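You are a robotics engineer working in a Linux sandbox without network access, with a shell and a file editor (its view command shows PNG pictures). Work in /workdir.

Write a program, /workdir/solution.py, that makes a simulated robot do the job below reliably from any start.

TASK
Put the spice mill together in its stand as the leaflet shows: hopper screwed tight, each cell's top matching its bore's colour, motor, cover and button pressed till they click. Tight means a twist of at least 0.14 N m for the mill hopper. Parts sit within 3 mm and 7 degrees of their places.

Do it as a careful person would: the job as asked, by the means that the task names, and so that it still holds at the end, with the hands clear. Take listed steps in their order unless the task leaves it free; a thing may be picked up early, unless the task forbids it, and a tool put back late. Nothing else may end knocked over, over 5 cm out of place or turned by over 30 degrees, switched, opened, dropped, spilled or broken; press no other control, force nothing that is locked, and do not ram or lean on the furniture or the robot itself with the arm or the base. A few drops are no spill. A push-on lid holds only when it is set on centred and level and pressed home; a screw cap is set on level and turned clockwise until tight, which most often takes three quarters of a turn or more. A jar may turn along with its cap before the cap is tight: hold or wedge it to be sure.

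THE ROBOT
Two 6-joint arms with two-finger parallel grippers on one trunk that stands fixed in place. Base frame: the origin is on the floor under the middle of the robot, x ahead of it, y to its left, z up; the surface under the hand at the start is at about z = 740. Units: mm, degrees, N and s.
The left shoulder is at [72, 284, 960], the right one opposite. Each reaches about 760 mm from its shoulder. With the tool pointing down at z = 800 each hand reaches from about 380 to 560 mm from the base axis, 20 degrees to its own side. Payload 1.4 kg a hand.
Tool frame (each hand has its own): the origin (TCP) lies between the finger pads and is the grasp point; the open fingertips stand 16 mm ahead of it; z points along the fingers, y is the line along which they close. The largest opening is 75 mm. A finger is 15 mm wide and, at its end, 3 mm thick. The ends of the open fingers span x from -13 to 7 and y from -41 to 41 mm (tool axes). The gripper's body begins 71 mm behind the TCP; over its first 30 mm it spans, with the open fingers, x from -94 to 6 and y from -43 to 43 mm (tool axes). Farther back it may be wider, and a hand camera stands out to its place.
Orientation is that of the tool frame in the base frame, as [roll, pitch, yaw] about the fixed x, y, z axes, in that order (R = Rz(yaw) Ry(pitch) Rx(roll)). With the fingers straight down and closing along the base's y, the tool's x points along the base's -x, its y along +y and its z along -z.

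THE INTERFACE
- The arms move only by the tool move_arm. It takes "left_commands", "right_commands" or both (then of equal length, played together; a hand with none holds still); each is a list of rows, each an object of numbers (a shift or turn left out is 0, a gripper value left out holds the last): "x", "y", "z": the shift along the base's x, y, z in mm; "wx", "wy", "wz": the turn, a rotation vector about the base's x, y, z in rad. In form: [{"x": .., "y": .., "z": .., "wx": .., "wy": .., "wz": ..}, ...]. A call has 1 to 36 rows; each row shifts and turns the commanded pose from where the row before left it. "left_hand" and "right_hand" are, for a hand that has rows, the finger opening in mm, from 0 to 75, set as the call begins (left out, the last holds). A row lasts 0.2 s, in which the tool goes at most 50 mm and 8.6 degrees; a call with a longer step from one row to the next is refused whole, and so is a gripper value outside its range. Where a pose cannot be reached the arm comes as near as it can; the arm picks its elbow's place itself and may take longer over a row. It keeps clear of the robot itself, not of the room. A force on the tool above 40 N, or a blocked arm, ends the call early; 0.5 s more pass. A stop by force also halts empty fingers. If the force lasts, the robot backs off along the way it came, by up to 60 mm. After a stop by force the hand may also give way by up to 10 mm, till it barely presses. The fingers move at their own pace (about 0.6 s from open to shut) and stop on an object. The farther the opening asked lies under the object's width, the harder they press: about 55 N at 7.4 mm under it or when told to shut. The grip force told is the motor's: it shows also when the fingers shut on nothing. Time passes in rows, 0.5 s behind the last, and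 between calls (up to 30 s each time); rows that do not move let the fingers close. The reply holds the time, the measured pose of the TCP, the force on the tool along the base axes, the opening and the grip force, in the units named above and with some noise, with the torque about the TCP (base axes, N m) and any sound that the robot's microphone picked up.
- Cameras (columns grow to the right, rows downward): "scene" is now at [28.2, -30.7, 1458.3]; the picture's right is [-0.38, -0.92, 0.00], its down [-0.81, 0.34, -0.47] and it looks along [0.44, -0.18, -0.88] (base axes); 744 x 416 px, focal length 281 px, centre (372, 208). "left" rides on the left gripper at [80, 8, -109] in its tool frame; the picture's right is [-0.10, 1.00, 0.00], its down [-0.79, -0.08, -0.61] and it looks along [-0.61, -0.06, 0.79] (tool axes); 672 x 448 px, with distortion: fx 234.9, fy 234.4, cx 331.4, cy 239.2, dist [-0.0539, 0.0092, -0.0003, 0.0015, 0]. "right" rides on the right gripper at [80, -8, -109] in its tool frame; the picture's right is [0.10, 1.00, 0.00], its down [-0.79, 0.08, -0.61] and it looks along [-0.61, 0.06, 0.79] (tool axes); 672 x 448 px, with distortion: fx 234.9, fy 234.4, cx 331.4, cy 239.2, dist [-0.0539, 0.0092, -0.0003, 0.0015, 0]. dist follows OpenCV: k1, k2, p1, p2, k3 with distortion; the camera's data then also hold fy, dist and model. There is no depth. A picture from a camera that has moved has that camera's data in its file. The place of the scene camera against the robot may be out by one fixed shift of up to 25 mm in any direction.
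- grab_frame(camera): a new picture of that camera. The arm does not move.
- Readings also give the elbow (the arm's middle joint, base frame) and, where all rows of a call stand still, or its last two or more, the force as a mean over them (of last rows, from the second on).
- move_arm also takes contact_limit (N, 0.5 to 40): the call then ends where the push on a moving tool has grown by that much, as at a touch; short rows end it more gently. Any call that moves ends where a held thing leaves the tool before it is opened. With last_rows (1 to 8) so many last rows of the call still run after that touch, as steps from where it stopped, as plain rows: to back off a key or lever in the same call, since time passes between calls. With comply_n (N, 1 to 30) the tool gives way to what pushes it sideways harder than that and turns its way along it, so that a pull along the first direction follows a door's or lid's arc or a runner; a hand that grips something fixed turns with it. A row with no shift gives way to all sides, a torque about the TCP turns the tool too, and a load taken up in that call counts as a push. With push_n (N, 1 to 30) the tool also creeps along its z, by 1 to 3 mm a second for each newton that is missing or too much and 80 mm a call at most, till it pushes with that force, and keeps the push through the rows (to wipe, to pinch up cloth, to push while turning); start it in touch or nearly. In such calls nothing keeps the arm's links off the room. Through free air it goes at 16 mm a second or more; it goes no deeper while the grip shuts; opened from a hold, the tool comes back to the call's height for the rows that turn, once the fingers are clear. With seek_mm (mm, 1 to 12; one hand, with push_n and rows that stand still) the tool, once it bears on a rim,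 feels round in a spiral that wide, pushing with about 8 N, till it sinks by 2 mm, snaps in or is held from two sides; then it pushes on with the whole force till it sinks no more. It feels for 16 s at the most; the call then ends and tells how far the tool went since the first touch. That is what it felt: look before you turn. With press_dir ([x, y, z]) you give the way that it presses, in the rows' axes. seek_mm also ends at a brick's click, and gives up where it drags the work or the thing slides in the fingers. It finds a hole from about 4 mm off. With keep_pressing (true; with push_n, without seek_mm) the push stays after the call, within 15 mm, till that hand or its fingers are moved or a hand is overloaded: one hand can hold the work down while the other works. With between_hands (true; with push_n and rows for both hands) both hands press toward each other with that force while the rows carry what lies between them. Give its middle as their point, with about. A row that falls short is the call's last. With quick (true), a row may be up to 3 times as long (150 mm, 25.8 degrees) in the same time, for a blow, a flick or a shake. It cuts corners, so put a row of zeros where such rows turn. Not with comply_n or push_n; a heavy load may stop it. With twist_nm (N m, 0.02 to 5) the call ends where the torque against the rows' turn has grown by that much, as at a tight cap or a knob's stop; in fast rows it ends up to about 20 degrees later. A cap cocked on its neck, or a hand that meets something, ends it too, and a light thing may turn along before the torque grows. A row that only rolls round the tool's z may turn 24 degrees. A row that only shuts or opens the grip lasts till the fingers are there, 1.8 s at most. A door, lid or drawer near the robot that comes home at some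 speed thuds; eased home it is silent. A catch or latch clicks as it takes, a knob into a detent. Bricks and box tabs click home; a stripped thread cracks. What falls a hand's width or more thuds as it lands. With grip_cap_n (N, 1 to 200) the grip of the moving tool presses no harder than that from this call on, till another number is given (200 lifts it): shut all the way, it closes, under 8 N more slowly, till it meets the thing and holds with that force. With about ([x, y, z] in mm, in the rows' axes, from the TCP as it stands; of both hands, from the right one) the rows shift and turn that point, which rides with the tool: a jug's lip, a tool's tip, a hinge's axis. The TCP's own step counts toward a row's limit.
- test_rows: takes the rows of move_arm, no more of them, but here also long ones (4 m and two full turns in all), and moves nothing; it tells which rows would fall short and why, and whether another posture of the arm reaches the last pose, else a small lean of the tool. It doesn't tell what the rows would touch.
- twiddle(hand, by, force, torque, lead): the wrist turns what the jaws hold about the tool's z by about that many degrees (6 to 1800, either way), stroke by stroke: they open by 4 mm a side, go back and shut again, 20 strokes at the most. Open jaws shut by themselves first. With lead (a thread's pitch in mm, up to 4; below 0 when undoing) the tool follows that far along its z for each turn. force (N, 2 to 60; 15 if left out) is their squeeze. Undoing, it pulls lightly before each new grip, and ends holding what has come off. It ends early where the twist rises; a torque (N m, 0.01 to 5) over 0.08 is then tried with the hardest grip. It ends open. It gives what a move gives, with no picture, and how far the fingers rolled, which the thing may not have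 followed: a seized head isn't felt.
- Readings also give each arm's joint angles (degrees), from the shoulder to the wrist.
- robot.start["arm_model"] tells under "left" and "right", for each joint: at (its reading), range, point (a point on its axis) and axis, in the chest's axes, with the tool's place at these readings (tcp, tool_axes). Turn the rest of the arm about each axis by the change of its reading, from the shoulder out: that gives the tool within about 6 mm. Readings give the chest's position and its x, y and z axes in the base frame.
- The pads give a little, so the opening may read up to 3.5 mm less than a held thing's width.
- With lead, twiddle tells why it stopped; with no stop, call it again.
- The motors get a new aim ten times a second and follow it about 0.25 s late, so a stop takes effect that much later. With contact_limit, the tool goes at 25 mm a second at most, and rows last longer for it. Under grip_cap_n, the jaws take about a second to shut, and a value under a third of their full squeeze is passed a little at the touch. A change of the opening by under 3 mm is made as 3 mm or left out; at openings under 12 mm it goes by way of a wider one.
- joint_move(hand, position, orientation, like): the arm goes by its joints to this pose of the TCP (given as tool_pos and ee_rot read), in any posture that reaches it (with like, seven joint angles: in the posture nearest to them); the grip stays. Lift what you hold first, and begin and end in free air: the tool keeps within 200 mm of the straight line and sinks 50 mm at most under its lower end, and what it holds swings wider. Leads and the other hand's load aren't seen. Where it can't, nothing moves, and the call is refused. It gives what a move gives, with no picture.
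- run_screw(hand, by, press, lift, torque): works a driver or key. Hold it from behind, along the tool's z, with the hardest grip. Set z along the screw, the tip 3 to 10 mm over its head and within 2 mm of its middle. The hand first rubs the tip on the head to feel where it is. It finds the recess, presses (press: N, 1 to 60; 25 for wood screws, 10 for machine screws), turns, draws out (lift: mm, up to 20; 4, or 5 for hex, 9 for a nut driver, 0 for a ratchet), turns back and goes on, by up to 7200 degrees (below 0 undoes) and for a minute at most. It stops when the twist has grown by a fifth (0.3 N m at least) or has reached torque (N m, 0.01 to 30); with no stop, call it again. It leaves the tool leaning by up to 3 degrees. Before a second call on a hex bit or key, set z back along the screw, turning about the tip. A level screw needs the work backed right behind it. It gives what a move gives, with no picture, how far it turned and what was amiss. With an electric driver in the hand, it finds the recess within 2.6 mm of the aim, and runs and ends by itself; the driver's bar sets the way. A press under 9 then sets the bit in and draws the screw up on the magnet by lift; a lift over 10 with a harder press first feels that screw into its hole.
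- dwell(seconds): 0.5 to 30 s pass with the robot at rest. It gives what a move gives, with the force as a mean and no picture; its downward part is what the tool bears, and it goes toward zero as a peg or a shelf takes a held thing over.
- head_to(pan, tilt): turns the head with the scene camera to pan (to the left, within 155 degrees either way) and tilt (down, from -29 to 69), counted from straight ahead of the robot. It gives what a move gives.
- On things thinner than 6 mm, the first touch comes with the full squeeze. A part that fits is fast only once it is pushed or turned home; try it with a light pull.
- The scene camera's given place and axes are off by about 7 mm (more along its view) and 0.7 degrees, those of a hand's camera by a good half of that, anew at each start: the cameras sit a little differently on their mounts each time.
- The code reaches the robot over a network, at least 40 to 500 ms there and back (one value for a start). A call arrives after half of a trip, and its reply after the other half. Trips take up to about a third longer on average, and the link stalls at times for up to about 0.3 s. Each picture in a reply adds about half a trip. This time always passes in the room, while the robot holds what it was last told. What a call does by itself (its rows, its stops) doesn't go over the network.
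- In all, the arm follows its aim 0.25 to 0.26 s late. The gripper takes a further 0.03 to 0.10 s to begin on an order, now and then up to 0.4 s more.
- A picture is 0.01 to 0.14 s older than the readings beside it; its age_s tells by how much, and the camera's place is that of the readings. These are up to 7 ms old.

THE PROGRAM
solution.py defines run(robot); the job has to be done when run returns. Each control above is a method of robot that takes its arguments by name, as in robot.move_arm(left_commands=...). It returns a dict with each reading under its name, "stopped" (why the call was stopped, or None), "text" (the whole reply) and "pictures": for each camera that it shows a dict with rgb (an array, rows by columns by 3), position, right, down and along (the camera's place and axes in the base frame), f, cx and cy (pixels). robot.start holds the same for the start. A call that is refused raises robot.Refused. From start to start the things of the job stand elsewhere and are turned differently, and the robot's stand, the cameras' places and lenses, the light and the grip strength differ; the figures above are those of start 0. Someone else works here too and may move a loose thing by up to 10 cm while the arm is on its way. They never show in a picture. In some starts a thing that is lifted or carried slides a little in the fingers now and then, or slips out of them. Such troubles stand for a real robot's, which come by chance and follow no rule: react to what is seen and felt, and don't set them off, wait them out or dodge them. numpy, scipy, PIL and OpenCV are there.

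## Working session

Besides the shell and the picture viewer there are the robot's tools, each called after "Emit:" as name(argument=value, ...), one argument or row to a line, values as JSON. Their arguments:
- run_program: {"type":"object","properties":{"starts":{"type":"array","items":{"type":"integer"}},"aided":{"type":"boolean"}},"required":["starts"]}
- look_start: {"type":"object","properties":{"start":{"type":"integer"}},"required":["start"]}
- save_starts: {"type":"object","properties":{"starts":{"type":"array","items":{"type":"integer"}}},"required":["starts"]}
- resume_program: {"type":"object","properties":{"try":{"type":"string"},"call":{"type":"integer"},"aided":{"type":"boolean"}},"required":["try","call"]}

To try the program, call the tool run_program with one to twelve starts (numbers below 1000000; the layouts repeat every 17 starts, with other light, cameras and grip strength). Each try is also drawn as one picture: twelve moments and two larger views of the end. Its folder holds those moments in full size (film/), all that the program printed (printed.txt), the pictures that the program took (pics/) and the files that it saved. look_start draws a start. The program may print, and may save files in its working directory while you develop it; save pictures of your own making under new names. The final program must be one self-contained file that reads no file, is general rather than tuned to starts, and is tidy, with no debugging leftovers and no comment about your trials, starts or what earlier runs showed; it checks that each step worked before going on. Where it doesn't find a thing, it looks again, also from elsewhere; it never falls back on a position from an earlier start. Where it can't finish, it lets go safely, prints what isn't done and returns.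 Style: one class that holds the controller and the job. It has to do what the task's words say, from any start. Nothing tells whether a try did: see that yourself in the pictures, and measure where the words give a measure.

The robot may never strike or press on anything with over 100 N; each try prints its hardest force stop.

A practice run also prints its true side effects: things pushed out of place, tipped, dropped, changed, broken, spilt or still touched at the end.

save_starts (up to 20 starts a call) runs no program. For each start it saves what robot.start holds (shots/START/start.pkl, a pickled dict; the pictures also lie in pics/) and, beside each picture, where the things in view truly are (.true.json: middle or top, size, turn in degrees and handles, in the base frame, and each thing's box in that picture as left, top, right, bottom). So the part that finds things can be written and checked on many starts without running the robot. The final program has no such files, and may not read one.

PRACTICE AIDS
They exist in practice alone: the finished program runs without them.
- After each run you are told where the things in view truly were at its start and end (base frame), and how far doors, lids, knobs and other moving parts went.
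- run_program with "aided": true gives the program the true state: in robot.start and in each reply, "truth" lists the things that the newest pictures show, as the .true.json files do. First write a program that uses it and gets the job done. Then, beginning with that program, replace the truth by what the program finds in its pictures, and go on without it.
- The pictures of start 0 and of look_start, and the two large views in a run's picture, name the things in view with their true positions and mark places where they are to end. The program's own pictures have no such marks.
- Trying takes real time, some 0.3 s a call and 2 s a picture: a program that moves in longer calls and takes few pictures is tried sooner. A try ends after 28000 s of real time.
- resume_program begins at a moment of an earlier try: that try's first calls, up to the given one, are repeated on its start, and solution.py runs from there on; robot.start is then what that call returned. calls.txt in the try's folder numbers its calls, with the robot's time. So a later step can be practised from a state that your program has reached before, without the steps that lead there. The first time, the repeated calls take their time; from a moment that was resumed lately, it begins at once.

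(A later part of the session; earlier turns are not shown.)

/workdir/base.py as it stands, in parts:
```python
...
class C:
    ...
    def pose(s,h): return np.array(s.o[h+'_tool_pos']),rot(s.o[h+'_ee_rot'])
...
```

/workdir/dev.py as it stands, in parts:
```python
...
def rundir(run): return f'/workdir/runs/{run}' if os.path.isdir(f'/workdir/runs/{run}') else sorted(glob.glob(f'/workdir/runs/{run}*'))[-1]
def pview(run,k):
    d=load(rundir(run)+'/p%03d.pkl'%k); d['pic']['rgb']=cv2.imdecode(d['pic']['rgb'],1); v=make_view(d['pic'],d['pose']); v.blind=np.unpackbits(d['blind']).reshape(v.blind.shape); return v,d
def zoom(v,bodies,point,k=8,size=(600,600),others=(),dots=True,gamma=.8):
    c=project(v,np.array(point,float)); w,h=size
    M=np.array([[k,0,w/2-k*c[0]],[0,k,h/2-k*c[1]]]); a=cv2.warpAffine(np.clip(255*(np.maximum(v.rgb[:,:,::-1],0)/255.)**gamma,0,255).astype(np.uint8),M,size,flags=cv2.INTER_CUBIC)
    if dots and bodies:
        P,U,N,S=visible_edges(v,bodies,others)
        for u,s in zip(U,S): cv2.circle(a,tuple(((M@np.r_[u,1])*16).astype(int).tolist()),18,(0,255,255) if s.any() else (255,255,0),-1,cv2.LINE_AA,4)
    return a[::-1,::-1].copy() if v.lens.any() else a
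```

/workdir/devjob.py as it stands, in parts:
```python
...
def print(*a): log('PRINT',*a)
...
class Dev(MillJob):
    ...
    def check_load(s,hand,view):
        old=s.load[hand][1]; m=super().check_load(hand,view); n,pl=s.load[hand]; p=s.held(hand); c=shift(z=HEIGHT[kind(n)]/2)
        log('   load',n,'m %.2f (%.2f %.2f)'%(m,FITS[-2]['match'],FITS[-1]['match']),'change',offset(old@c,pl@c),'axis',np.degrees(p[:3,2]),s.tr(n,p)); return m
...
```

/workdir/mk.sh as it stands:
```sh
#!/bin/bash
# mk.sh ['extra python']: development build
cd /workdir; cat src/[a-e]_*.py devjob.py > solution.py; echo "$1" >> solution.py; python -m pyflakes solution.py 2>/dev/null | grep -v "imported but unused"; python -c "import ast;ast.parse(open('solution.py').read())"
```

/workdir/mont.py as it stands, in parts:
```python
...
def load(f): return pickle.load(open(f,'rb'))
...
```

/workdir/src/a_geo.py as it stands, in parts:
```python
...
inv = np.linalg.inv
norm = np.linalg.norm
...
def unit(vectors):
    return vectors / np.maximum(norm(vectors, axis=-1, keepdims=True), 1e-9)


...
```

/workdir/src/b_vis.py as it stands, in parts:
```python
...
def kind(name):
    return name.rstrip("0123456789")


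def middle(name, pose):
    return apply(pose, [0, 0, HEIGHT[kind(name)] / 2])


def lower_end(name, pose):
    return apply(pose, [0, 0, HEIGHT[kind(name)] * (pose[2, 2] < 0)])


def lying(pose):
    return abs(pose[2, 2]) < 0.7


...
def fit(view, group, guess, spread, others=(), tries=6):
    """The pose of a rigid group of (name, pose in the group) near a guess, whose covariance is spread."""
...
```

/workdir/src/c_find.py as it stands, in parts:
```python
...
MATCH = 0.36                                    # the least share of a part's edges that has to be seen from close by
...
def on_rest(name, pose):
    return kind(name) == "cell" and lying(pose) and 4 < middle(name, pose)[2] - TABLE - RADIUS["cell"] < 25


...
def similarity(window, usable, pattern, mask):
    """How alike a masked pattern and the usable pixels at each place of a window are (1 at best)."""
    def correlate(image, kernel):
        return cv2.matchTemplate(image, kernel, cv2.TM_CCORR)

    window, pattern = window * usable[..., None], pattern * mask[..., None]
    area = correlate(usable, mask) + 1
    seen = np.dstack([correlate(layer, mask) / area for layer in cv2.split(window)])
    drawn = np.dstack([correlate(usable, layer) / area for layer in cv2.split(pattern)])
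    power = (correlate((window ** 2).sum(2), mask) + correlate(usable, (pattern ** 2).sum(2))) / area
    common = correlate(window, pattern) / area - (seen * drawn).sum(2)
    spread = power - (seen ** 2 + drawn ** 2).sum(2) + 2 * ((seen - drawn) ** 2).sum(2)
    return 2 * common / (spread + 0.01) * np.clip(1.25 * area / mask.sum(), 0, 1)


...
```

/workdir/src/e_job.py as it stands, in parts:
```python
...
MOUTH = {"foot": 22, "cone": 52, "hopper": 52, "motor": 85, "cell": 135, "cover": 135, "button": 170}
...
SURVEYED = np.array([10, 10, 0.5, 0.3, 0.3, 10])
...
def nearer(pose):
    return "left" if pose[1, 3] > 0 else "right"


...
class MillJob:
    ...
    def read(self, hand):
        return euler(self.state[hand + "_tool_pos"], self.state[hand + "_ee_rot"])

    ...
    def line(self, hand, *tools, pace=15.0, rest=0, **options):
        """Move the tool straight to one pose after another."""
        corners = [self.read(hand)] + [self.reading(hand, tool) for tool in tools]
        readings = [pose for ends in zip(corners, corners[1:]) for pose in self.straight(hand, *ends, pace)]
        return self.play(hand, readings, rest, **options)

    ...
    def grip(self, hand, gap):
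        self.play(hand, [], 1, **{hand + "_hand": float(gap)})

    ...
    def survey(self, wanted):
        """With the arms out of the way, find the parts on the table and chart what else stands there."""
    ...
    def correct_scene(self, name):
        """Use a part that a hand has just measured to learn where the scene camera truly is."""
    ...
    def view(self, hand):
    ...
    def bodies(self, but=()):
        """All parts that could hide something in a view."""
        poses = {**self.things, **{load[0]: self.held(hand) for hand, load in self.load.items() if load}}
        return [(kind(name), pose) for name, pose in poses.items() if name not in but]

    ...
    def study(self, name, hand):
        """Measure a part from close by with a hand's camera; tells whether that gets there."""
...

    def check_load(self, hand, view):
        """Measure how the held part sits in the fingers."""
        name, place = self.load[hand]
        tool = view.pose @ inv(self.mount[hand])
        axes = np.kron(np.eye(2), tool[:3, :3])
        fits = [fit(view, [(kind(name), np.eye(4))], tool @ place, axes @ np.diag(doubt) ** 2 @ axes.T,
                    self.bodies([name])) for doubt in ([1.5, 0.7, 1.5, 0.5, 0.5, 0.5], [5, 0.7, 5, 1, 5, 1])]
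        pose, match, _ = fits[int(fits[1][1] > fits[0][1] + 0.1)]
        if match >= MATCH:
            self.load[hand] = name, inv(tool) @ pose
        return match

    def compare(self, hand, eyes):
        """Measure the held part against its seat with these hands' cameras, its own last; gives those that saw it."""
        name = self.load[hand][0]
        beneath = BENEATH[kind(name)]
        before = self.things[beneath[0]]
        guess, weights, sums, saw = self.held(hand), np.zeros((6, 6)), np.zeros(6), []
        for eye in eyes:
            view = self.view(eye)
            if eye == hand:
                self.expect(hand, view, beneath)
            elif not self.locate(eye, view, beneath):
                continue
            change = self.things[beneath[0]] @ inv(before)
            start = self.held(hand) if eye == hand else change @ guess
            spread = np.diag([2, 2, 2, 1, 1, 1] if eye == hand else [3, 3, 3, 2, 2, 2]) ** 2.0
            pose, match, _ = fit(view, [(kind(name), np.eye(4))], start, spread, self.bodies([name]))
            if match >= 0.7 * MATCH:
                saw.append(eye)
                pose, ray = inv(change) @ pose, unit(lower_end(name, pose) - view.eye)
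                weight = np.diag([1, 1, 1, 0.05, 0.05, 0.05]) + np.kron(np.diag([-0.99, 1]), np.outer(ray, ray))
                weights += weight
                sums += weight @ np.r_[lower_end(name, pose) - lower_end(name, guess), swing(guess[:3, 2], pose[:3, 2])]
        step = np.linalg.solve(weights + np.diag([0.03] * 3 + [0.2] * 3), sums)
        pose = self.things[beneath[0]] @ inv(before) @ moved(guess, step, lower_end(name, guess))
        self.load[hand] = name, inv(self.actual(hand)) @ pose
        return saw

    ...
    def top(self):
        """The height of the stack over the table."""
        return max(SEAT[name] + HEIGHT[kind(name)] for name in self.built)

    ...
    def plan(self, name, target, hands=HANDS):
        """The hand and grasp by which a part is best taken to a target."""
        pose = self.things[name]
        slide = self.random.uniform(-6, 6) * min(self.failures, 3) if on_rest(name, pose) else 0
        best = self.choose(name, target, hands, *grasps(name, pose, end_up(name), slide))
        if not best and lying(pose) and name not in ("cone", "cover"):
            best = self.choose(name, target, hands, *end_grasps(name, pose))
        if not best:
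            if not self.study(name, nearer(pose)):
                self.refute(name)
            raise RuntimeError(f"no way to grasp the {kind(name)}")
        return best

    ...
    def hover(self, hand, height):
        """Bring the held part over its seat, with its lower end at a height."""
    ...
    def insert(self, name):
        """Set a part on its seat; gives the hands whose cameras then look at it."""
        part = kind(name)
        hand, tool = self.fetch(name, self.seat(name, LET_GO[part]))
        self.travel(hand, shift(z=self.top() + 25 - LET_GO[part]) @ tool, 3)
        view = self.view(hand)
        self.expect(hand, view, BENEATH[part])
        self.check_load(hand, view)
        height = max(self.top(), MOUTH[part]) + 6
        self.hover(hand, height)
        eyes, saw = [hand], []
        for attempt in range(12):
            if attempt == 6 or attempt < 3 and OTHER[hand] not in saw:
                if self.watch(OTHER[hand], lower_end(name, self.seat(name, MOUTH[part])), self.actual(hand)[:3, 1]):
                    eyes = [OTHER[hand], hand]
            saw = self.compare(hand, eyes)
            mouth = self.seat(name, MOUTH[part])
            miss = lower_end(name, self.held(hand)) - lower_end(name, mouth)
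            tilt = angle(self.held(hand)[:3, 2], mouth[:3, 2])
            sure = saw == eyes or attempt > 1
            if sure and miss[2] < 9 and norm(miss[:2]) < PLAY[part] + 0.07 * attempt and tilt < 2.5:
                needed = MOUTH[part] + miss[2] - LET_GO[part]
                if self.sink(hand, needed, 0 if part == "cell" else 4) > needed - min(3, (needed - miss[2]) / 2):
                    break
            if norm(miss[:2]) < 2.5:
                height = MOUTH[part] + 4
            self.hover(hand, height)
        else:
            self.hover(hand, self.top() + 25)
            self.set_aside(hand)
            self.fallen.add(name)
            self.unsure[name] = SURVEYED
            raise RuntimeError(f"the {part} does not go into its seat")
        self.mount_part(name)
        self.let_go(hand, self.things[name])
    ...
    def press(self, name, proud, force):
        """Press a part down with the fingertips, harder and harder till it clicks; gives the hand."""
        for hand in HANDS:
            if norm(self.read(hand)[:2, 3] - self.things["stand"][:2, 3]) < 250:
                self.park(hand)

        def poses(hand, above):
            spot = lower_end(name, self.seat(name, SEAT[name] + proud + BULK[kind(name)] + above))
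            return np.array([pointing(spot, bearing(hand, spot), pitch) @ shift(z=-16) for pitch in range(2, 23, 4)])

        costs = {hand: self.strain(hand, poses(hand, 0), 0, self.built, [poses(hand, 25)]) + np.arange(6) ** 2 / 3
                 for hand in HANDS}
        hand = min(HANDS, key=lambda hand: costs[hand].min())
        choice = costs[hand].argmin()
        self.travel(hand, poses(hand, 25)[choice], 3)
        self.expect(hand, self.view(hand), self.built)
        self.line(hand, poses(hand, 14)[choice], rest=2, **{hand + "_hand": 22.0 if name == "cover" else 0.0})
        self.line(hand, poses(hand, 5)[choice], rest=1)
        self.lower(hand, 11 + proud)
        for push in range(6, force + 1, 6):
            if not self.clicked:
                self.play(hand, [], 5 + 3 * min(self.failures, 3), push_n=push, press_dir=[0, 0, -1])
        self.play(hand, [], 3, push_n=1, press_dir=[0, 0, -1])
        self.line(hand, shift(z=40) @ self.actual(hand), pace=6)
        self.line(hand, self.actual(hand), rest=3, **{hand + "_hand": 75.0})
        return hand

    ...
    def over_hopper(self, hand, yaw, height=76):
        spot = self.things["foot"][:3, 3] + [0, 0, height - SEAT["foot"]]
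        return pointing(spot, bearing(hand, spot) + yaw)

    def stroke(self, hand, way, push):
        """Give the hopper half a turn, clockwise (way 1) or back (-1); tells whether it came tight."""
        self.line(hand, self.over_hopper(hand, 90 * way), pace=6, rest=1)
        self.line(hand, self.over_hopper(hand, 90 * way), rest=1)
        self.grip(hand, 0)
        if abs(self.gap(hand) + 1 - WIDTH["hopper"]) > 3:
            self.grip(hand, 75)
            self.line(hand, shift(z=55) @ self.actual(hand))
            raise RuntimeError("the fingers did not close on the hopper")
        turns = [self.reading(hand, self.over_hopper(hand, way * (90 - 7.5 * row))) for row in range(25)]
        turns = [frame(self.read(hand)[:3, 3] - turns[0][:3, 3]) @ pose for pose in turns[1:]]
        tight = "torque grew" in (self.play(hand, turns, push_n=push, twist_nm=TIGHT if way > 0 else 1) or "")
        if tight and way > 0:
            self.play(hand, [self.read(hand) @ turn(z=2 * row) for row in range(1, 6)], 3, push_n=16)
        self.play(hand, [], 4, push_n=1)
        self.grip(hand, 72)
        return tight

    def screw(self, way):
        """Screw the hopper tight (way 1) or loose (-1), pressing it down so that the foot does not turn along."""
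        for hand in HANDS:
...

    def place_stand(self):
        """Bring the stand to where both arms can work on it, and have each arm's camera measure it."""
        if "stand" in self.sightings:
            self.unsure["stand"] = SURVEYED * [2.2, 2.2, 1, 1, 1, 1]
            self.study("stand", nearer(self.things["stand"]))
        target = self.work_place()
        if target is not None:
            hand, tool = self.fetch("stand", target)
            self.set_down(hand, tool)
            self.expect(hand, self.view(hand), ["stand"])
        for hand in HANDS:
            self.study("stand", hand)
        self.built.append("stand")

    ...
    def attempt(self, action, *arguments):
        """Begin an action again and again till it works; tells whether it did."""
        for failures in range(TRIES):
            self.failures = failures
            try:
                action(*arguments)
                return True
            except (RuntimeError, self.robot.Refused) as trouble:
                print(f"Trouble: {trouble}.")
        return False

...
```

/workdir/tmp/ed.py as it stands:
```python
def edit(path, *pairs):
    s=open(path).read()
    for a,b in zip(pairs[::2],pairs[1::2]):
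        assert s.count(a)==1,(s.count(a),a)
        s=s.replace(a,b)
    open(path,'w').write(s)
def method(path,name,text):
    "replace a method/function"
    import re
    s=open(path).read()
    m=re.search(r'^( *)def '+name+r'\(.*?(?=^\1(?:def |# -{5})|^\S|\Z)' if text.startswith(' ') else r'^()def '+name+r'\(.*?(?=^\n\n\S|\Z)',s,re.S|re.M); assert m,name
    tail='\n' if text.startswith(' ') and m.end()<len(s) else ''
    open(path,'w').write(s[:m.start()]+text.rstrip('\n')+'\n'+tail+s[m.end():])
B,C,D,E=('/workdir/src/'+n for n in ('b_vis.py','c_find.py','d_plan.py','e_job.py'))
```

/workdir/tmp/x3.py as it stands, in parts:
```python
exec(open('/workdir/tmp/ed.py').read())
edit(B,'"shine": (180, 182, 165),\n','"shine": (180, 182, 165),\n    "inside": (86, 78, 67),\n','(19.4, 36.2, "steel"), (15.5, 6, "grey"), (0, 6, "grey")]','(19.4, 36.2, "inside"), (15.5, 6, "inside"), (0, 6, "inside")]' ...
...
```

```bash
cd /workdir && cat > tmp/t_cmp.py <<'E'
import sys; sys.path.insert(0,'/workdir')
exec(open('/workdir/dev.py').read())
from multiprocessing import Pool
def job(a):
    run,k=a
    d=load(rundir(run)+'/p%03d.pkl'%k)
    F=[f for f in d['fits'] if len(f['group'])==1 and (np.allclose(np.diag(f['spread']),[4,4,4,1,1,1]) or np.allclose(np.diag(f['spread']),[9,9,9,4,4,4]))]
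    if not F or F[0]['match']==0: return None
    f=F[0]; v,d=pview(run,k); v.pose=f['cam']; v.eye=v.pose[:3,3]; n=f['group'][0][0]; own=f['spread'][0,0]==4
    sp=f['spread'].copy(); sp[2,2]=(0.7 if own else 1.2)**2
    p,m,_=fit(v,f['group'],f['guess'],sp,f['others'])
    ray=unit(lower_end(n,p)-v.eye); P=np.eye(3)-np.outer(ray,ray)
    return run,k,n,own,f['match'],m,P@(lower_end(n,f['pose'])-lower_end(n,f['guess'])),P@(lower_end(n,p)-lower_end(n,f['guess']))
A=[(os.path.basename(r),int(os.path.basename(p)[1:4])) for r in sorted(glob.glob('/workdir/runs/047_*')) for p in sorted(glob.glob(r+'/p[0-9]*.pkl'))]
with Pool(2) as P: R=[r for r in P.map(job,A) if r]
pickle.dump(R,open('/workdir/tmp/cmp.pkl','wb'))
print(len(R))
for r in R:
    if norm(r[6]-r[7])>0.6: print(r[0],r[1],r[2],'own' if r[3] else 'oth','%.2f %.2f'%r[4:6],r[6],r[7])
E
OMP_NUM_THREADS=1 timeout 560 python tmp/t_cmp.py
```

```text
544
047_start102 61 cell oth 0.47 0.49 [-1.8  -1.52 -2.98] [-1.45 -2.13  0.  ]
047_start102 63 cell oth 0.45 0.40 [ 0.37 -0.37  2.31] [-0.07  0.34 -1.1 ]
047_start102 78 cell oth 0.55 0.55 [-1.04  0.31  1.16] [-0.95  0.23 -0.61]
047_start102 80 cell oth 0.64 0.59 [ 0.48  0.07 -2.56] [ 0.59 -0.12 -0.48]
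047_start102 128 button oth 0.24 0.00 [-1.01 -0.26 -4.1 ] [-0.9  -0.46  0.35]
047_start110 61 cell oth 0.47 0.44 [ 0.91 -1.08  2.75] [-0.37 -0.65 -0.48]
047_start110 64 cell own 0.75 0.72 [-0.89 -0.4  -2.91] [-0.75 -0.2  -1.71]
047_start110 65 cell oth 0.57 0.52 [-0.94  0.34 -2.38] [0.46 0.44 0.82]
047_start110 68 cell own 0.72 0.75 [0.5  0.2  1.46] [ 0.2  -0.01  0.08]
047_start110 136 cover oth 0.57 0.56 [-0.58  0.16 -2.51] [0.31 0.17 1.87]
047_start115 36 hopper own 0.69 0.66 [ 0.55 -0.29  0.64] [0.2  0.02 0.12]
047_start115 64 cell own 0.76 0.67 [-0.46 -0.34 -2.86] [-0.02 -0.35 -1.22]
047_start115 65 cell oth 0.53 0.50 [-0.19 -0.57  2.19] [-0.23 -0.39  1.28]
047_start115 66 cell own 0.73 0.77 [ 0.62 -0.27  1.49] [ 0.29 -0.38 -0.1 ]
047_start115 79 cell own 0.78 0.73 [-0.01 -0.7  -2.09] [ 0.27 -0.65 -1.01]
047_start35 61 cell oth 0.56 0.52 [-1.17  0.53 -3.24] [0.18 0.08 0.32]
047_start35 68 cell own 0.70 0.70 [-0.44 -0.18 -1.49] [-0.18  0.11  0.34]
047_start35 83 cell own 0.73 0.74 [-0.49 -0.09 -1.54] [-0.14  0.09 -0.14]
047_start35 139 button oth 0.26 0.00 [-0.85  1.03 -4.89] [-0.75  1.16  2.17]
047_start35 141 button oth 0.25 0.23 [-0.91  1.07 -3.6 ] [-0.82  1.17 -0.06]
047_start35 143 button oth 0.25 0.14 [-1.   1.5  0.7] [-0.98  1.33 -0.95]
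047_start35 145 button oth 0.10 0.00 [ 0.04 -0.19 -2.82] [-2.35  3.43  3.21]
047_start35 147 button oth 0.21 0.19 [-2.01  2.61 -2.78] [-1.95  2.73 -0.15]
047_start35 149 button oth 0.13 0.00 [ 0.45 -0.75 -2.02] [-1.9   2.86  3.25]
047_start40 82 cell oth 0.71 0.66 [-0.13 -0.04 -3.25] [-0.08  0.04 -0.19]
047_start40 83 cell own 0.75 0.67 [ 0.17  0.94 -2.2 ] [ 0.42  0.55 -0.32]
047_start40 132 cover own 0.66 0.75 [ 0.73  1.03 -1.61] [0.35 0.16 0.14]
047_start40 142 button oth 0.52 0.63 [ 0.51  0.28 -4.44] [ 0.48  0.01 -0.42]
047_start42 66 cell own 0.60 0.57 [-0.01  0.   -0.36] [ 0.05 -0.31  0.68]
047_start42 83 cell own 0.57 0.56 [-0.18 -0.48 -1.89] [0.03 0.09 0.35]
047_start46 72 cell own 0.62 0.63 [-0.98  0.79 -2.01] [-0.52  0.72 -0.11]
047_start46 130 cell own 0.68 0.64 [ 0.05 -0.06  1.55] [ 0.03 -0.02 -0.62]
047_start47 42 hopper own 0.72 0.76 [-0.85  0.06 -0.85] [-0.45 -0.19 -0.32]
047_start47 70 cell oth 0.53 0.45 [-1.97 -2.85 -3.  ] [-1.39 -3.12 -0.01]
047_start47 72 cell oth 0.55 0.53 [-0.96 -0.49 -3.23] [-0.44 -0.81 -0.37]
047_start47 162 button own 0.56 0.56 [-0.47 -0.47  4.34] [-0.26 -0.15  1.62]
047_start47 164 button own 0.69 0.54 [ 0.02 -0.69  6.23] [-0.02 -0.04  0.37]
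047_start47 170 button own 0.75 0.55 [ 0.67 -0.33  4.64] [-0.07  0.02 -0.04]
047_start47 174 button own 0.82 0.80 [ 0.78 -0.17 -0.6 ] [ 0.03  0.01 -0.58]
047_start48 72 cell oth 0.37 0.36 [-0.47  0.05  1.57] [-0.37  0.12 -0.67]
047_start48 74 cell oth 0.49 0.50 [-0.09 -0.15 -2.42] [-0.05 -0.12 -1.8 ]
047_start48 124 cover oth 0.60 0.58 [-0.46  0.04 -1.77] [-0.2   0.35 -1.31]
```

```bash
cd /workdir && cat > tmp/t_v.py <<'E'
import sys; sys.path.insert(0,'/workdir')
exec(open('/workdir/dev.py').read())
ims=[]
for k in (160,161,162,164):
    v,d=pview('047_start47',k); f=d['fits'][-1]; v.pose=f['cam']; v.eye=v.pose[:3,3]
    print(k,d['hand'],[round(f['match'],2) for f in d['fits']])
    ims.append(zoom(v,[('button',f['guess'])],middle('button',f['guess']),5,(500,500),f['others']))
cv2.imwrite('/workdir/tmp/v.png',np.vstack([np.hstack(ims[:2]),np.hstack(ims[2:])]))
E
python tmp/t_v.py
```

```text
160 left [np.float64(0.76), np.float64(0.57), np.float64(0.6)]
161 right [np.float64(0.8), 0.0]
162 left [np.float64(0.77), np.float64(0.56)]
164 left [np.float64(0.72), np.float64(0.69)]
```

View /workdir/tmp/v.png

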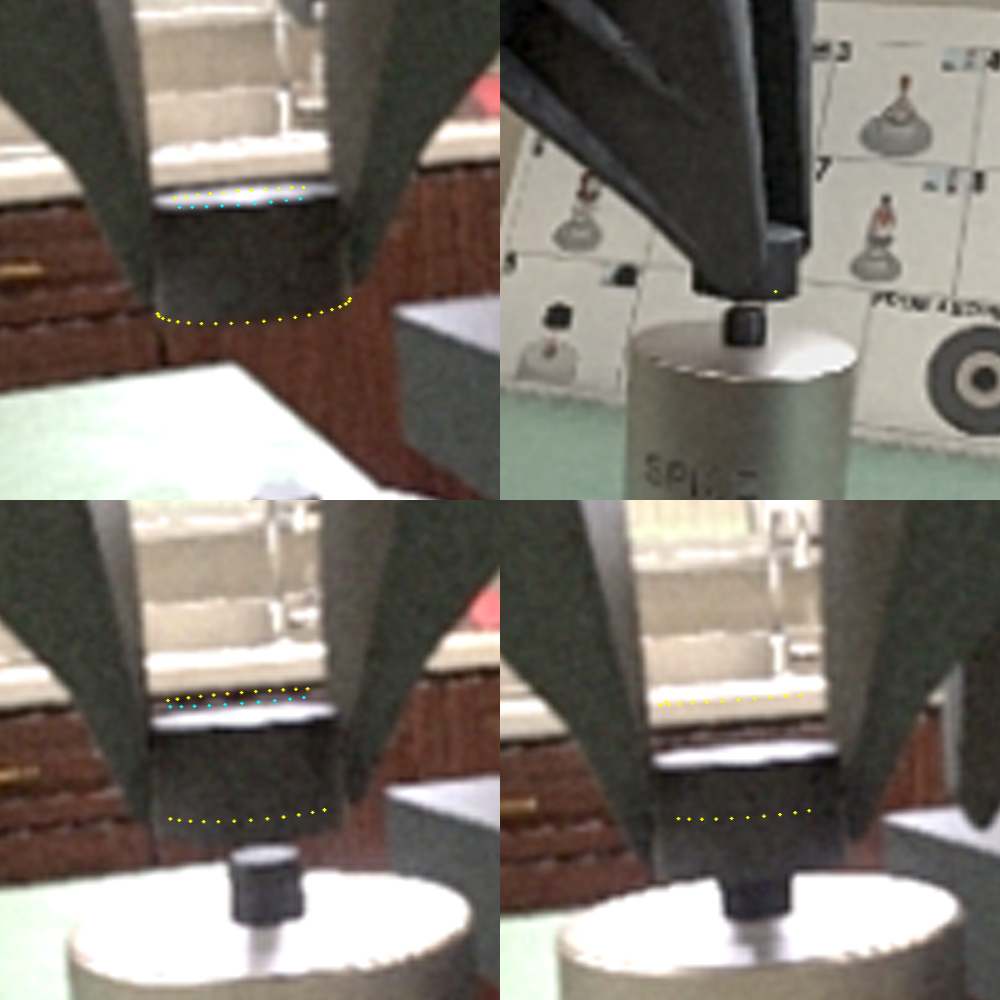

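```bash
cd /workdir && cat > tmp/e1.py <<'E'
exec(open('/workdir/tmp/ed.py').read())
edit(E,
'''    def check_load(self, hand, view):
        """Measure how the held part sits in the fingers."""
        name, place = self.load[hand]
        tool = view.pose @ inv(self.mount[hand])
        axes = np.kron(np.eye(2), tool[:3, :3])
        fits = [fit(view, [(kind(name), np.eye(4))], tool @ place, axes @ np.diag(doubt) ** 2 @ axes.T,
                    self.bodies([name])) for doubt in ([1.5, 0.7, 1.5, 0.5, 0.5, 0.5], [5, 0.7, 5, 1, 5, 1])]
        pose, match, _ = fits[int(fits[1][1] > fits[0][1] + 0.1)]
        if match >= MATCH:
            self.load[hand] = name, inv(tool) @ pose
        return match
''','''    def fit_held(self, view, name, guess, doubts, axes=np.eye(3)):
        """The pose and match of a held part within a narrow doubt, or within a wide one if that is clearly better."""
        axes = np.kron(np.eye(2), axes)
        narrow, wide = (fit(view, [(kind(name), np.eye(4))], guess, axes @ np.diag(doubt) ** 2 @ axes.T,
                            self.bodies([name]))[:2] for doubt in doubts)
        return wide if wide[1] > narrow[1] + 0.1 else narrow

    def check_load(self, hand, view):
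        """Measure how the held part sits in the fingers."""
        name, place = self.load[hand]
        tool = view.pose @ inv(self.mount[hand])
        doubts = [1.5, 0.7, 1.5, 0.5, 0.5, 0.5], [5, 0.7, 5, 1, 5, 1]
        pose, match = self.fit_held(view, name, tool @ place, doubts, tool[:3, :3])
        if match >= MATCH:
            self.load[hand] = name, inv(tool) @ pose
''',
'''            spread = np.diag([2, 2, 2, 1, 1, 1] if eye == hand else [3, 3, 3, 2, 2, 2]) ** 2.0
            pose, match, _ = fit(view, [(kind(name), np.eye(4))], start, spread, self.bodies([name]))
''','''            doubt = np.array([2, 2, 2, 1, 1, 1] if eye == hand else [3, 3, 3, 2, 2, 2])
            pose, match = self.fit_held(view, name, start, (doubt * [1, 1, 0.4, 1, 1, 1], doubt))
''',
'''            self.hover(hand, height)
        else:
            self.hover(hand, self.top() + 25)''','''            if not self.clicked:
                self.hover(hand, MOUTH[part] + 4 if norm(miss[:2]) < 2.5 else height)
        else:
            self.hover(hand, self.top() + 25)''') if False else None
E
sed -i 's/) if False else None$/)/' tmp/e1.py; sed -n '/    def insert/,/    def sink/p' src/e_job.py | head -5 >/dev/null; rm tmp/e1.py
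cp -r src old/src_v7b
cat > tmp/e1.py <<'EOF'
exec(open('/workdir/tmp/ed.py').read())
edit(E,
'''    def check_load(self, hand, view):
        """Measure how the held part sits in the fingers."""
        name, place = self.load[hand]
        tool = view.pose @ inv(self.mount[hand])
        axes = np.kron(np.eye(2), tool[:3, :3])
        fits = [fit(view, [(kind(name), np.eye(4))], tool @ place, axes @ np.diag(doubt) ** 2 @ axes.T,
                    self.bodies([name])) for doubt in ([1.5, 0.7, 1.5, 0.5, 0.5, 0.5], [5, 0.7, 5, 1, 5, 1])]
        pose, match, _ = fits[int(fits[1][1] > fits[0][1] + 0.1)]
        if match >= MATCH:
            self.load[hand] = name, inv(tool) @ pose
        return match
''','''    def fit_held(self, view, name, guess, doubts, axes=np.eye(3)):
        """The pose and match of a held part within a narrow doubt, or within a wide one if that is clearly better."""
        axes = np.kron(np.eye(2), axes)
        narrow, wide = (fit(view, [(kind(name), np.eye(4))], guess, axes @ np.diag(doubt) ** 2 @ axes.T,
                            self.bodies([name]))[:2] for doubt in doubts)
        return wide if wide[1] > narrow[1] + 0.1 else narrow

    def check_load(self, hand, view):
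        """Measure how the held part sits in the fingers."""
        name, place = self.load[hand]
        tool = view.pose @ inv(self.mount[hand])
        doubts = [1.5, 0.7, 1.5, 0.5, 0.5, 0.5], [5, 0.7, 5, 1, 5, 1]
        pose, match = self.fit_held(view, name, tool @ place, doubts, tool[:3, :3])
        if match >= MATCH:
            self.load[hand] = name, inv(tool) @ pose
''',
'''            spread = np.diag([2, 2, 2, 1, 1, 1] if eye == hand else [3, 3, 3, 2, 2, 2]) ** 2.0
            pose, match, _ = fit(view, [(kind(name), np.eye(4))], start, spread, self.bodies([name]))
''','''            doubt = np.array([2, 2, 2, 1, 1, 1] if eye == hand else [3, 3, 3, 2, 2, 2])
            pose, match = self.fit_held(view, name, start, (doubt * [1, 1, 0.4, 1, 1, 1], doubt))
''',
'''            if norm(miss[:2]) < 2.5:
                height = MOUTH[part] + 4
''','''            if self.clicked:
                break
            if norm(miss[:2]) < 2.5:
                height = MOUTH[part] + 4
''',
'''        if not best and lying(pose) and name not in ("cone", "cover"):
''','''        if not best and lying(pose) and name not in ("cone", "cover") and not on_rest(name, pose):
''',
'''        self.grip(hand, 72)
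        return tight
''','''        self.grip(hand, 72)
        if not tight:
            self.line(hand, self.over_hopper(hand, 0))
        return tight
''',
'''    def place_stand(self):
        """Bring the stand to where both arms can work on it, and have each arm's camera measure it."""
        if "stand" in self.sightings:
            self.unsure["stand"] = SURVEYED * [2.2, 2.2, 1, 1, 1, 1]
            self.study("stand", nearer(self.things["stand"]))
''','''    def align_scene(self):
        """Learn from the stand where the scene camera truly is, unless the stand is moved between the looks."""
        sighting, seen = self.sightings.pop("stand"), self.things["stand"]
        self.unsure["stand"] = SURVEYED * [2.2, 2.2, 1, 1, 1, 1]
        if self.study("stand", nearer(seen)):
            measured, self.things["stand"] = self.things["stand"], seen
            self.survey("stand")
            if self.things.get("stand") is not seen:
                raise RuntimeError("the stand has been moved")
            self.things["stand"], self.sightings["stand"] = measured, sighting
            self.correct_scene("stand")

    def place_stand(self):
        """Bring the stand to where both arms can work on it, and have each arm's camera measure it."""
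        if "stand" in self.sightings and not self.fixes:
            self.align_scene()
''',
'except (RuntimeError, self.robot.Refused)','except (RuntimeError, ValueError, self.robot.Refused)')
edit(C,'1.25 * area / mask.sum()','1.25 * area / max(mask.sum(), 1)')
edit('/workdir/devjob.py',"old=s.load[hand][1]; m=super().check_load(hand,view);","old=s.load[hand][1]; super().check_load(hand,view); m=max(FITS[-1]['match'],FITS[-2]['match']);")
EOF
python tmp/e1.py && grep -n "def on_rest" -A8 src/*.py && grep -n "^REST\|REST =" src/*.py; grep -n "def changes" -A16 src/c_find.py; sed -n 1,42p runs/047_start47/log.txt | sed -E 's/ +/ /g' | cut -c1-250
```

```text
src/c_find.py:86:def on_rest(name, pose):
src/c_find.py-87-    return kind(name) == "cell" and lying(pose) and 4 < middle(name, pose)[2] - TABLE - RADIUS["cell"] < 25
src/c_find.py-88-
src/c_find.py-89-
src/c_find.py-90-def render(view, bodies, margin):
src/c_find.py-91-    """The top left pixel of a patch round bodies, and the material seen at each half pixel of it."""
src/c_find.py-92-    corners = project(view, np.vstack([apply(pose, rims(name)) for name, pose in bodies]))
src/c_find.py-93-    low, high = np.floor(corners.min(0)) - margin, np.ceil(corners.max(0)) + margin
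src/c_find.py-94-    pixels = np.stack(np.meshgrid(*(np.arange(a - 0.25, b + 0.5, 0.5) for a, b in zip(low, high))), -1)
src/c_find.py:11:REST = 8                                        # height of a cell's underside on its wooden rest
39:def changes(before, after):
40-    """Which pixels differ between two views from the same place."""
41-    one, other = (tones(cv2.GaussianBlur(view.rgb, (0, 0), 1.2)) for view in (before, after))
42-    difference = other - one
43-    return norm(difference - np.median(difference, (0, 1)), axis=2) > 0.11
44-
45-
46-def standing(part):
47-    return [shift(z=TABLE) @ turn(z=yaw) for yaw in range(0, 180, 20 if part == "motor" else 180)]
48-
49-
50-def toppled(part):
51-    return [settled(part, turn(z=yaw) @ turn(y=90) @ shift(z=-HEIGHT[part] / 2)) for yaw in range(0, 360, 15)]
52-
53-
54-def attitudes(part):
55-    """The ways a part may rest at the table's origin as it is laid out."""
STEP stand_0 real 0 cpu 1
#1 t4 left=17 left_hand=75.0 [129.2 539.7 1020.0] [-179.9 -0.1 -104.5] F[-0.2 2.0 1.0] T[-0.02 0.03 0.02] g75.1/0.0
#2 t9 right=18 right_hand=75.0 [131.2 -540.9 1019.2] [-179.9 0.1 105.0] F[-0.5 1.0 0.0] T[0.0 0.01 -0.04] g75.1/0.1
#3 grab scene pic 0
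 DETECT 85s scene lost [] stand [591. 67.] [23.4 20.3 -0. ]; foot [605. 279.] [23. 21.4 0. ]; cone [497. 176.] [24. 19. -0.]; hopper [403. 216.] [24.4 20.3 0. ]; motor [713. 53.] [22.1 21.2 0. ]; cell0 [ 476. -151.] [ 19.1 -12.5 0. ]; cell1 [484. -50
#4 t36 left=26 left_hand=75.0 [531.1 125.8 788.2] [179.7 30.1 139.6] F[0.1 0.02 0.6] T[0.01 0.02 -0.02] g75.1/0.1
#5 grab left pic 1
 locate left ['stand'] m 0.70 moved [-11.4 43.4 0. ] axis [-0. 0. 57.3] truth [578. 117. 751.] t0 y-78.0 est-truth [ 2. -6.3 0. ] err [ 0.5 -2.5 0.7 -0.1 0.6 -0.2]
 plan stand left pitch 20 yaw -0 1.4s
#6 t39 left=10 left_hand=75.0 [564.5 148.5 835.8] [-179.8 20.5 179.9] F[-0.77 0.16 -0.09] T[0.03 -0.04 -0.02] g75.1/0.0
#7 grab left pic 2
 locate left ['stand'] m 0.65 moved [-0.3 0.6 -0. ] axis [ 0. 0. 57.3] truth [578. 117. 751.] t0 y-78.0 est-truth [ 1.8 -5.7 0. ] err [ 1.4 -4.5 0.7 -0.1 0.3 0.4]
 plan stand left pitch 20 yaw -0 1.2s
#8 t42 left=5 left_hand=38.0 [568.6 151.8 809.8] [180.0 20.2 -179.9] F[-0.89 0.05 0.14] T[-0.03 -0.01 -0.01] g38.1/0.1
#9 grab left pic 3
 locate left ['stand'] m 0.66 moved [-0.2 0.3 -0. ] axis [ 0.1 0.1 57.3] truth [578. 117. 751.] t0 y-78.0 est-truth [ 1.6 -5.4 -0. ] err [ 1.4 -4.8 0.9 -0. 0.1 0.5]
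#10 t43 left=3 [572.0 154.2 791.5] [180.0 20.3 179.8] F[-0.7 -0.5 0.5] T[0.0 -0.01 0.0] g38.1/0.1
#11 t46 left=9 contact_limit=12 [574.8 154.2 767.2] [179.7 19.9 179.3] F[-1.2 0.5 -0.4] T[0.02 -0.01 0.02] g38.1/0.0
#12 t47 left=1 left_hand=0.0 [575.6 154.2 767.4] [179.5 19.9 178.8] F[-2.3 0.4 2.95] T[0.2 -0.04 0.01] g23.3/50.9
#13 t48 left=3 [571.3 156.1 774.0] [179.1 18.7 178.7] F[-0.8 -0.5 -4.3] T[0.1 0.0 0.02] g22.9/50.8
#14 t50 left=7 [564.5 155.3 819.2] [179.1 18.9 178.6] F[0.15 0.17 -4.26] T[0.11 0.0 -0.01] g22.9/50.3
#15 grab left pic 4
 load stand m 0.67 (0.67 0.69) change [-2.1 0.3 -2. 2.8 -0.3 -1. ] axis [ 0.9 2.7 57.2] truth [568. 121. 803.] t3 y-76.0 est-truth [ 1.6 -7.9 2. ]
#16 t53 left=10 [334.9 -10.2 808.7] [176.5 19.4 147.7] F[1.3 -1.5 -4.5] T[0.13 -0.04 0.01] g22.2/50.9
#17 t54 left=4 [333.5 -12.9 776.9] [176.4 20.0 147.9] F[1.3 -1.2 -2.9] T[0.12 -0.02 -0.02] g22.2/51.5
#18 t56 left=13 contact_limit=4.0 [334.0 -12.8 771.5] [176.4 20.1 147.9] F[-0.2 0.5 0.5] T[0.13 -0.11 0.03] g22.2/50.8 stopped in row 7 (left hand): CONTACT
#19 t58 left=9 contact_limit=4.0 [334.5 -12.3 771.4] [176.4 20.1 148.0] F[0.1 -1.3 1.6] T[0.15 -0.11 -0.01] g22.2/50.2 stopped in row 3 (left hand): CONTACT
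#20 t59 left=9 contact_limit=4.0 [334.4 -12.0 771.6] [176.3 20.1 148.0] F[-0.7 -2.3 2.1] T[0.16 -0.09 0.0] g22.2/50.4 stopped in row 3 (left hand): CONTACT
#21 t60 left=1 left_hand=40.0 [334.8 -11.8 771.7] [176.3 20.1 148.0] F[0.23 -0.33 0.38] T[-0.02 0.01 -0.02] g40.0/0.0
#22 t62 left=4 [330.2 -12.4 789.0] [176.3 20.0 147.8] F[0.2 -0.1 -0.5] T[0.01 0.01 0.01] g40.0/0.1
#23 t64 left=7 left_hand=75.0 [320.8 -10.6 838.5] [176.4 19.9 147.5] F[0.39 0.33 -0.31] T[-0.02 -0.02 -0.02] g75.1/0.0
#24 grab left pic 5
 locate left ['stand'] m 0.76 moved [0. 0.1 0.1] axis [ 0.1 0.1 57.3] truth [322. -41. 751.] t0 y-106.0 est-truth [-1.1 -8.1 0.1] err [ 1.6 -2.9 -0.3 0.5 -0.3 0.5]
#25 t67 left=10 left_hand=75.0 [297.0 33.5 789.4] [-179.5 30.5 110.8] F[0.09 0.1 0.56] T[0.01 0.05 -0.01] g75.1/0.1
#26 grab left pic 6
 locate left ['stand'] m 0.84 moved [-0.3 -0.7 -0. ] axis [-0. 0. 57.3] truth [322. -41. 751.] t0 y-106.0 est-truth [-1.4 -8.8 0. ] err [ 1. -1.6 0.4 0.5 0.4 0.8]
#27 t72 left=23 left_hand=75.0 [125.4 545.7 1017.6] [-179.8 0.5 -106.8] F[0.8 0.3 1.1] T[0.0 -0.01 -0.03] g75.1/0.0
#28 t78 right=25 right_hand=75.0 [294.8 -129.8 786.3] [179.8 29.9 -110.5] F[-0.24 0.26 0.34] T[-0.01 -0.03 -0.01] g75.1/0.1
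#29 grab right pic 7
 locate right ['stand'] m 0.80 moved [-0.1 4.9 -0.2] axis [-0. 0. 57.3] truth [322. -41. 751.] t0 y-106.0 est-truth [-1.5 -3.9 -0.2] err [ 0.6 -12.5 -0.8 -0.9 2.3 -2. ]
STEP foot_29 real 151 cpu 25
#30 t84 right=22 right_hand=75.0 [122.0 -535.3 1017.8] [179.2 1.6 107.9] F[-0.4 0.7 -0.3] T[0.01 0.02 0.01] g75.1/0.0
```

```bash
cd /workdir && cat > tmp/e2.py <<'EOF'
exec(open('/workdir/tmp/ed.py').read())
method(E,'align_scene','''    def align_scene(self):
        """Learn from the stand where the scene camera truly is, unless the stand is moved between the looks."""
        sighting, seen = self.sightings.pop("stand"), self.things["stand"]
        self.unsure["stand"] = SURVEYED * [2.2, 2.2, 1, 1, 1, 1]
        near = self.study("stand", nearer(seen))
        measured, self.things["stand"] = self.things["stand"], seen
        self.survey("stand")
        if "stand" in self.lost or norm(self.things["stand"] - seen) > 5:
            raise RuntimeError("the stand has been moved")
        self.things["stand"], self.sightings["stand"] = measured, sighting
        if near:
            self.correct_scene("stand")
''')
EOF
python tmp/e2.py && ./mk.sh && sed -n '/    def align_scene/,/    def do/p' src/e_job.py
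```

```text
    def align_scene(self):
        """Learn from the stand where the scene camera truly is, unless the stand is moved between the looks."""
        sighting, seen = self.sightings.pop("stand"), self.things["stand"]
        self.unsure["stand"] = SURVEYED * [2.2, 2.2, 1, 1, 1, 1]
        near = self.study("stand", nearer(seen))
        measured, self.things["stand"] = self.things["stand"], seen
        self.survey("stand")
        if "stand" in self.lost or norm(self.things["stand"] - seen) > 5:
            raise RuntimeError("the stand has been moved")
        self.things["stand"], self.sightings["stand"] = measured, sighting
        if near:
            self.correct_scene("stand")

    def place_stand(self):
        """Bring the stand to where both arms can work on it, and have each arm's camera measure it."""
        if "stand" in self.sightings and not self.fixes:
            self.align_scene()
        target = self.work_place()
        if target is not None:
            hand, tool = self.fetch("stand", target)
            self.set_down(hand, tool)
            self.expect(hand, self.view(hand), ["stand"])
        for hand in HANDS:
            self.study("stand", hand)
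        self.built.append("stand")

    def do(self, name):
```

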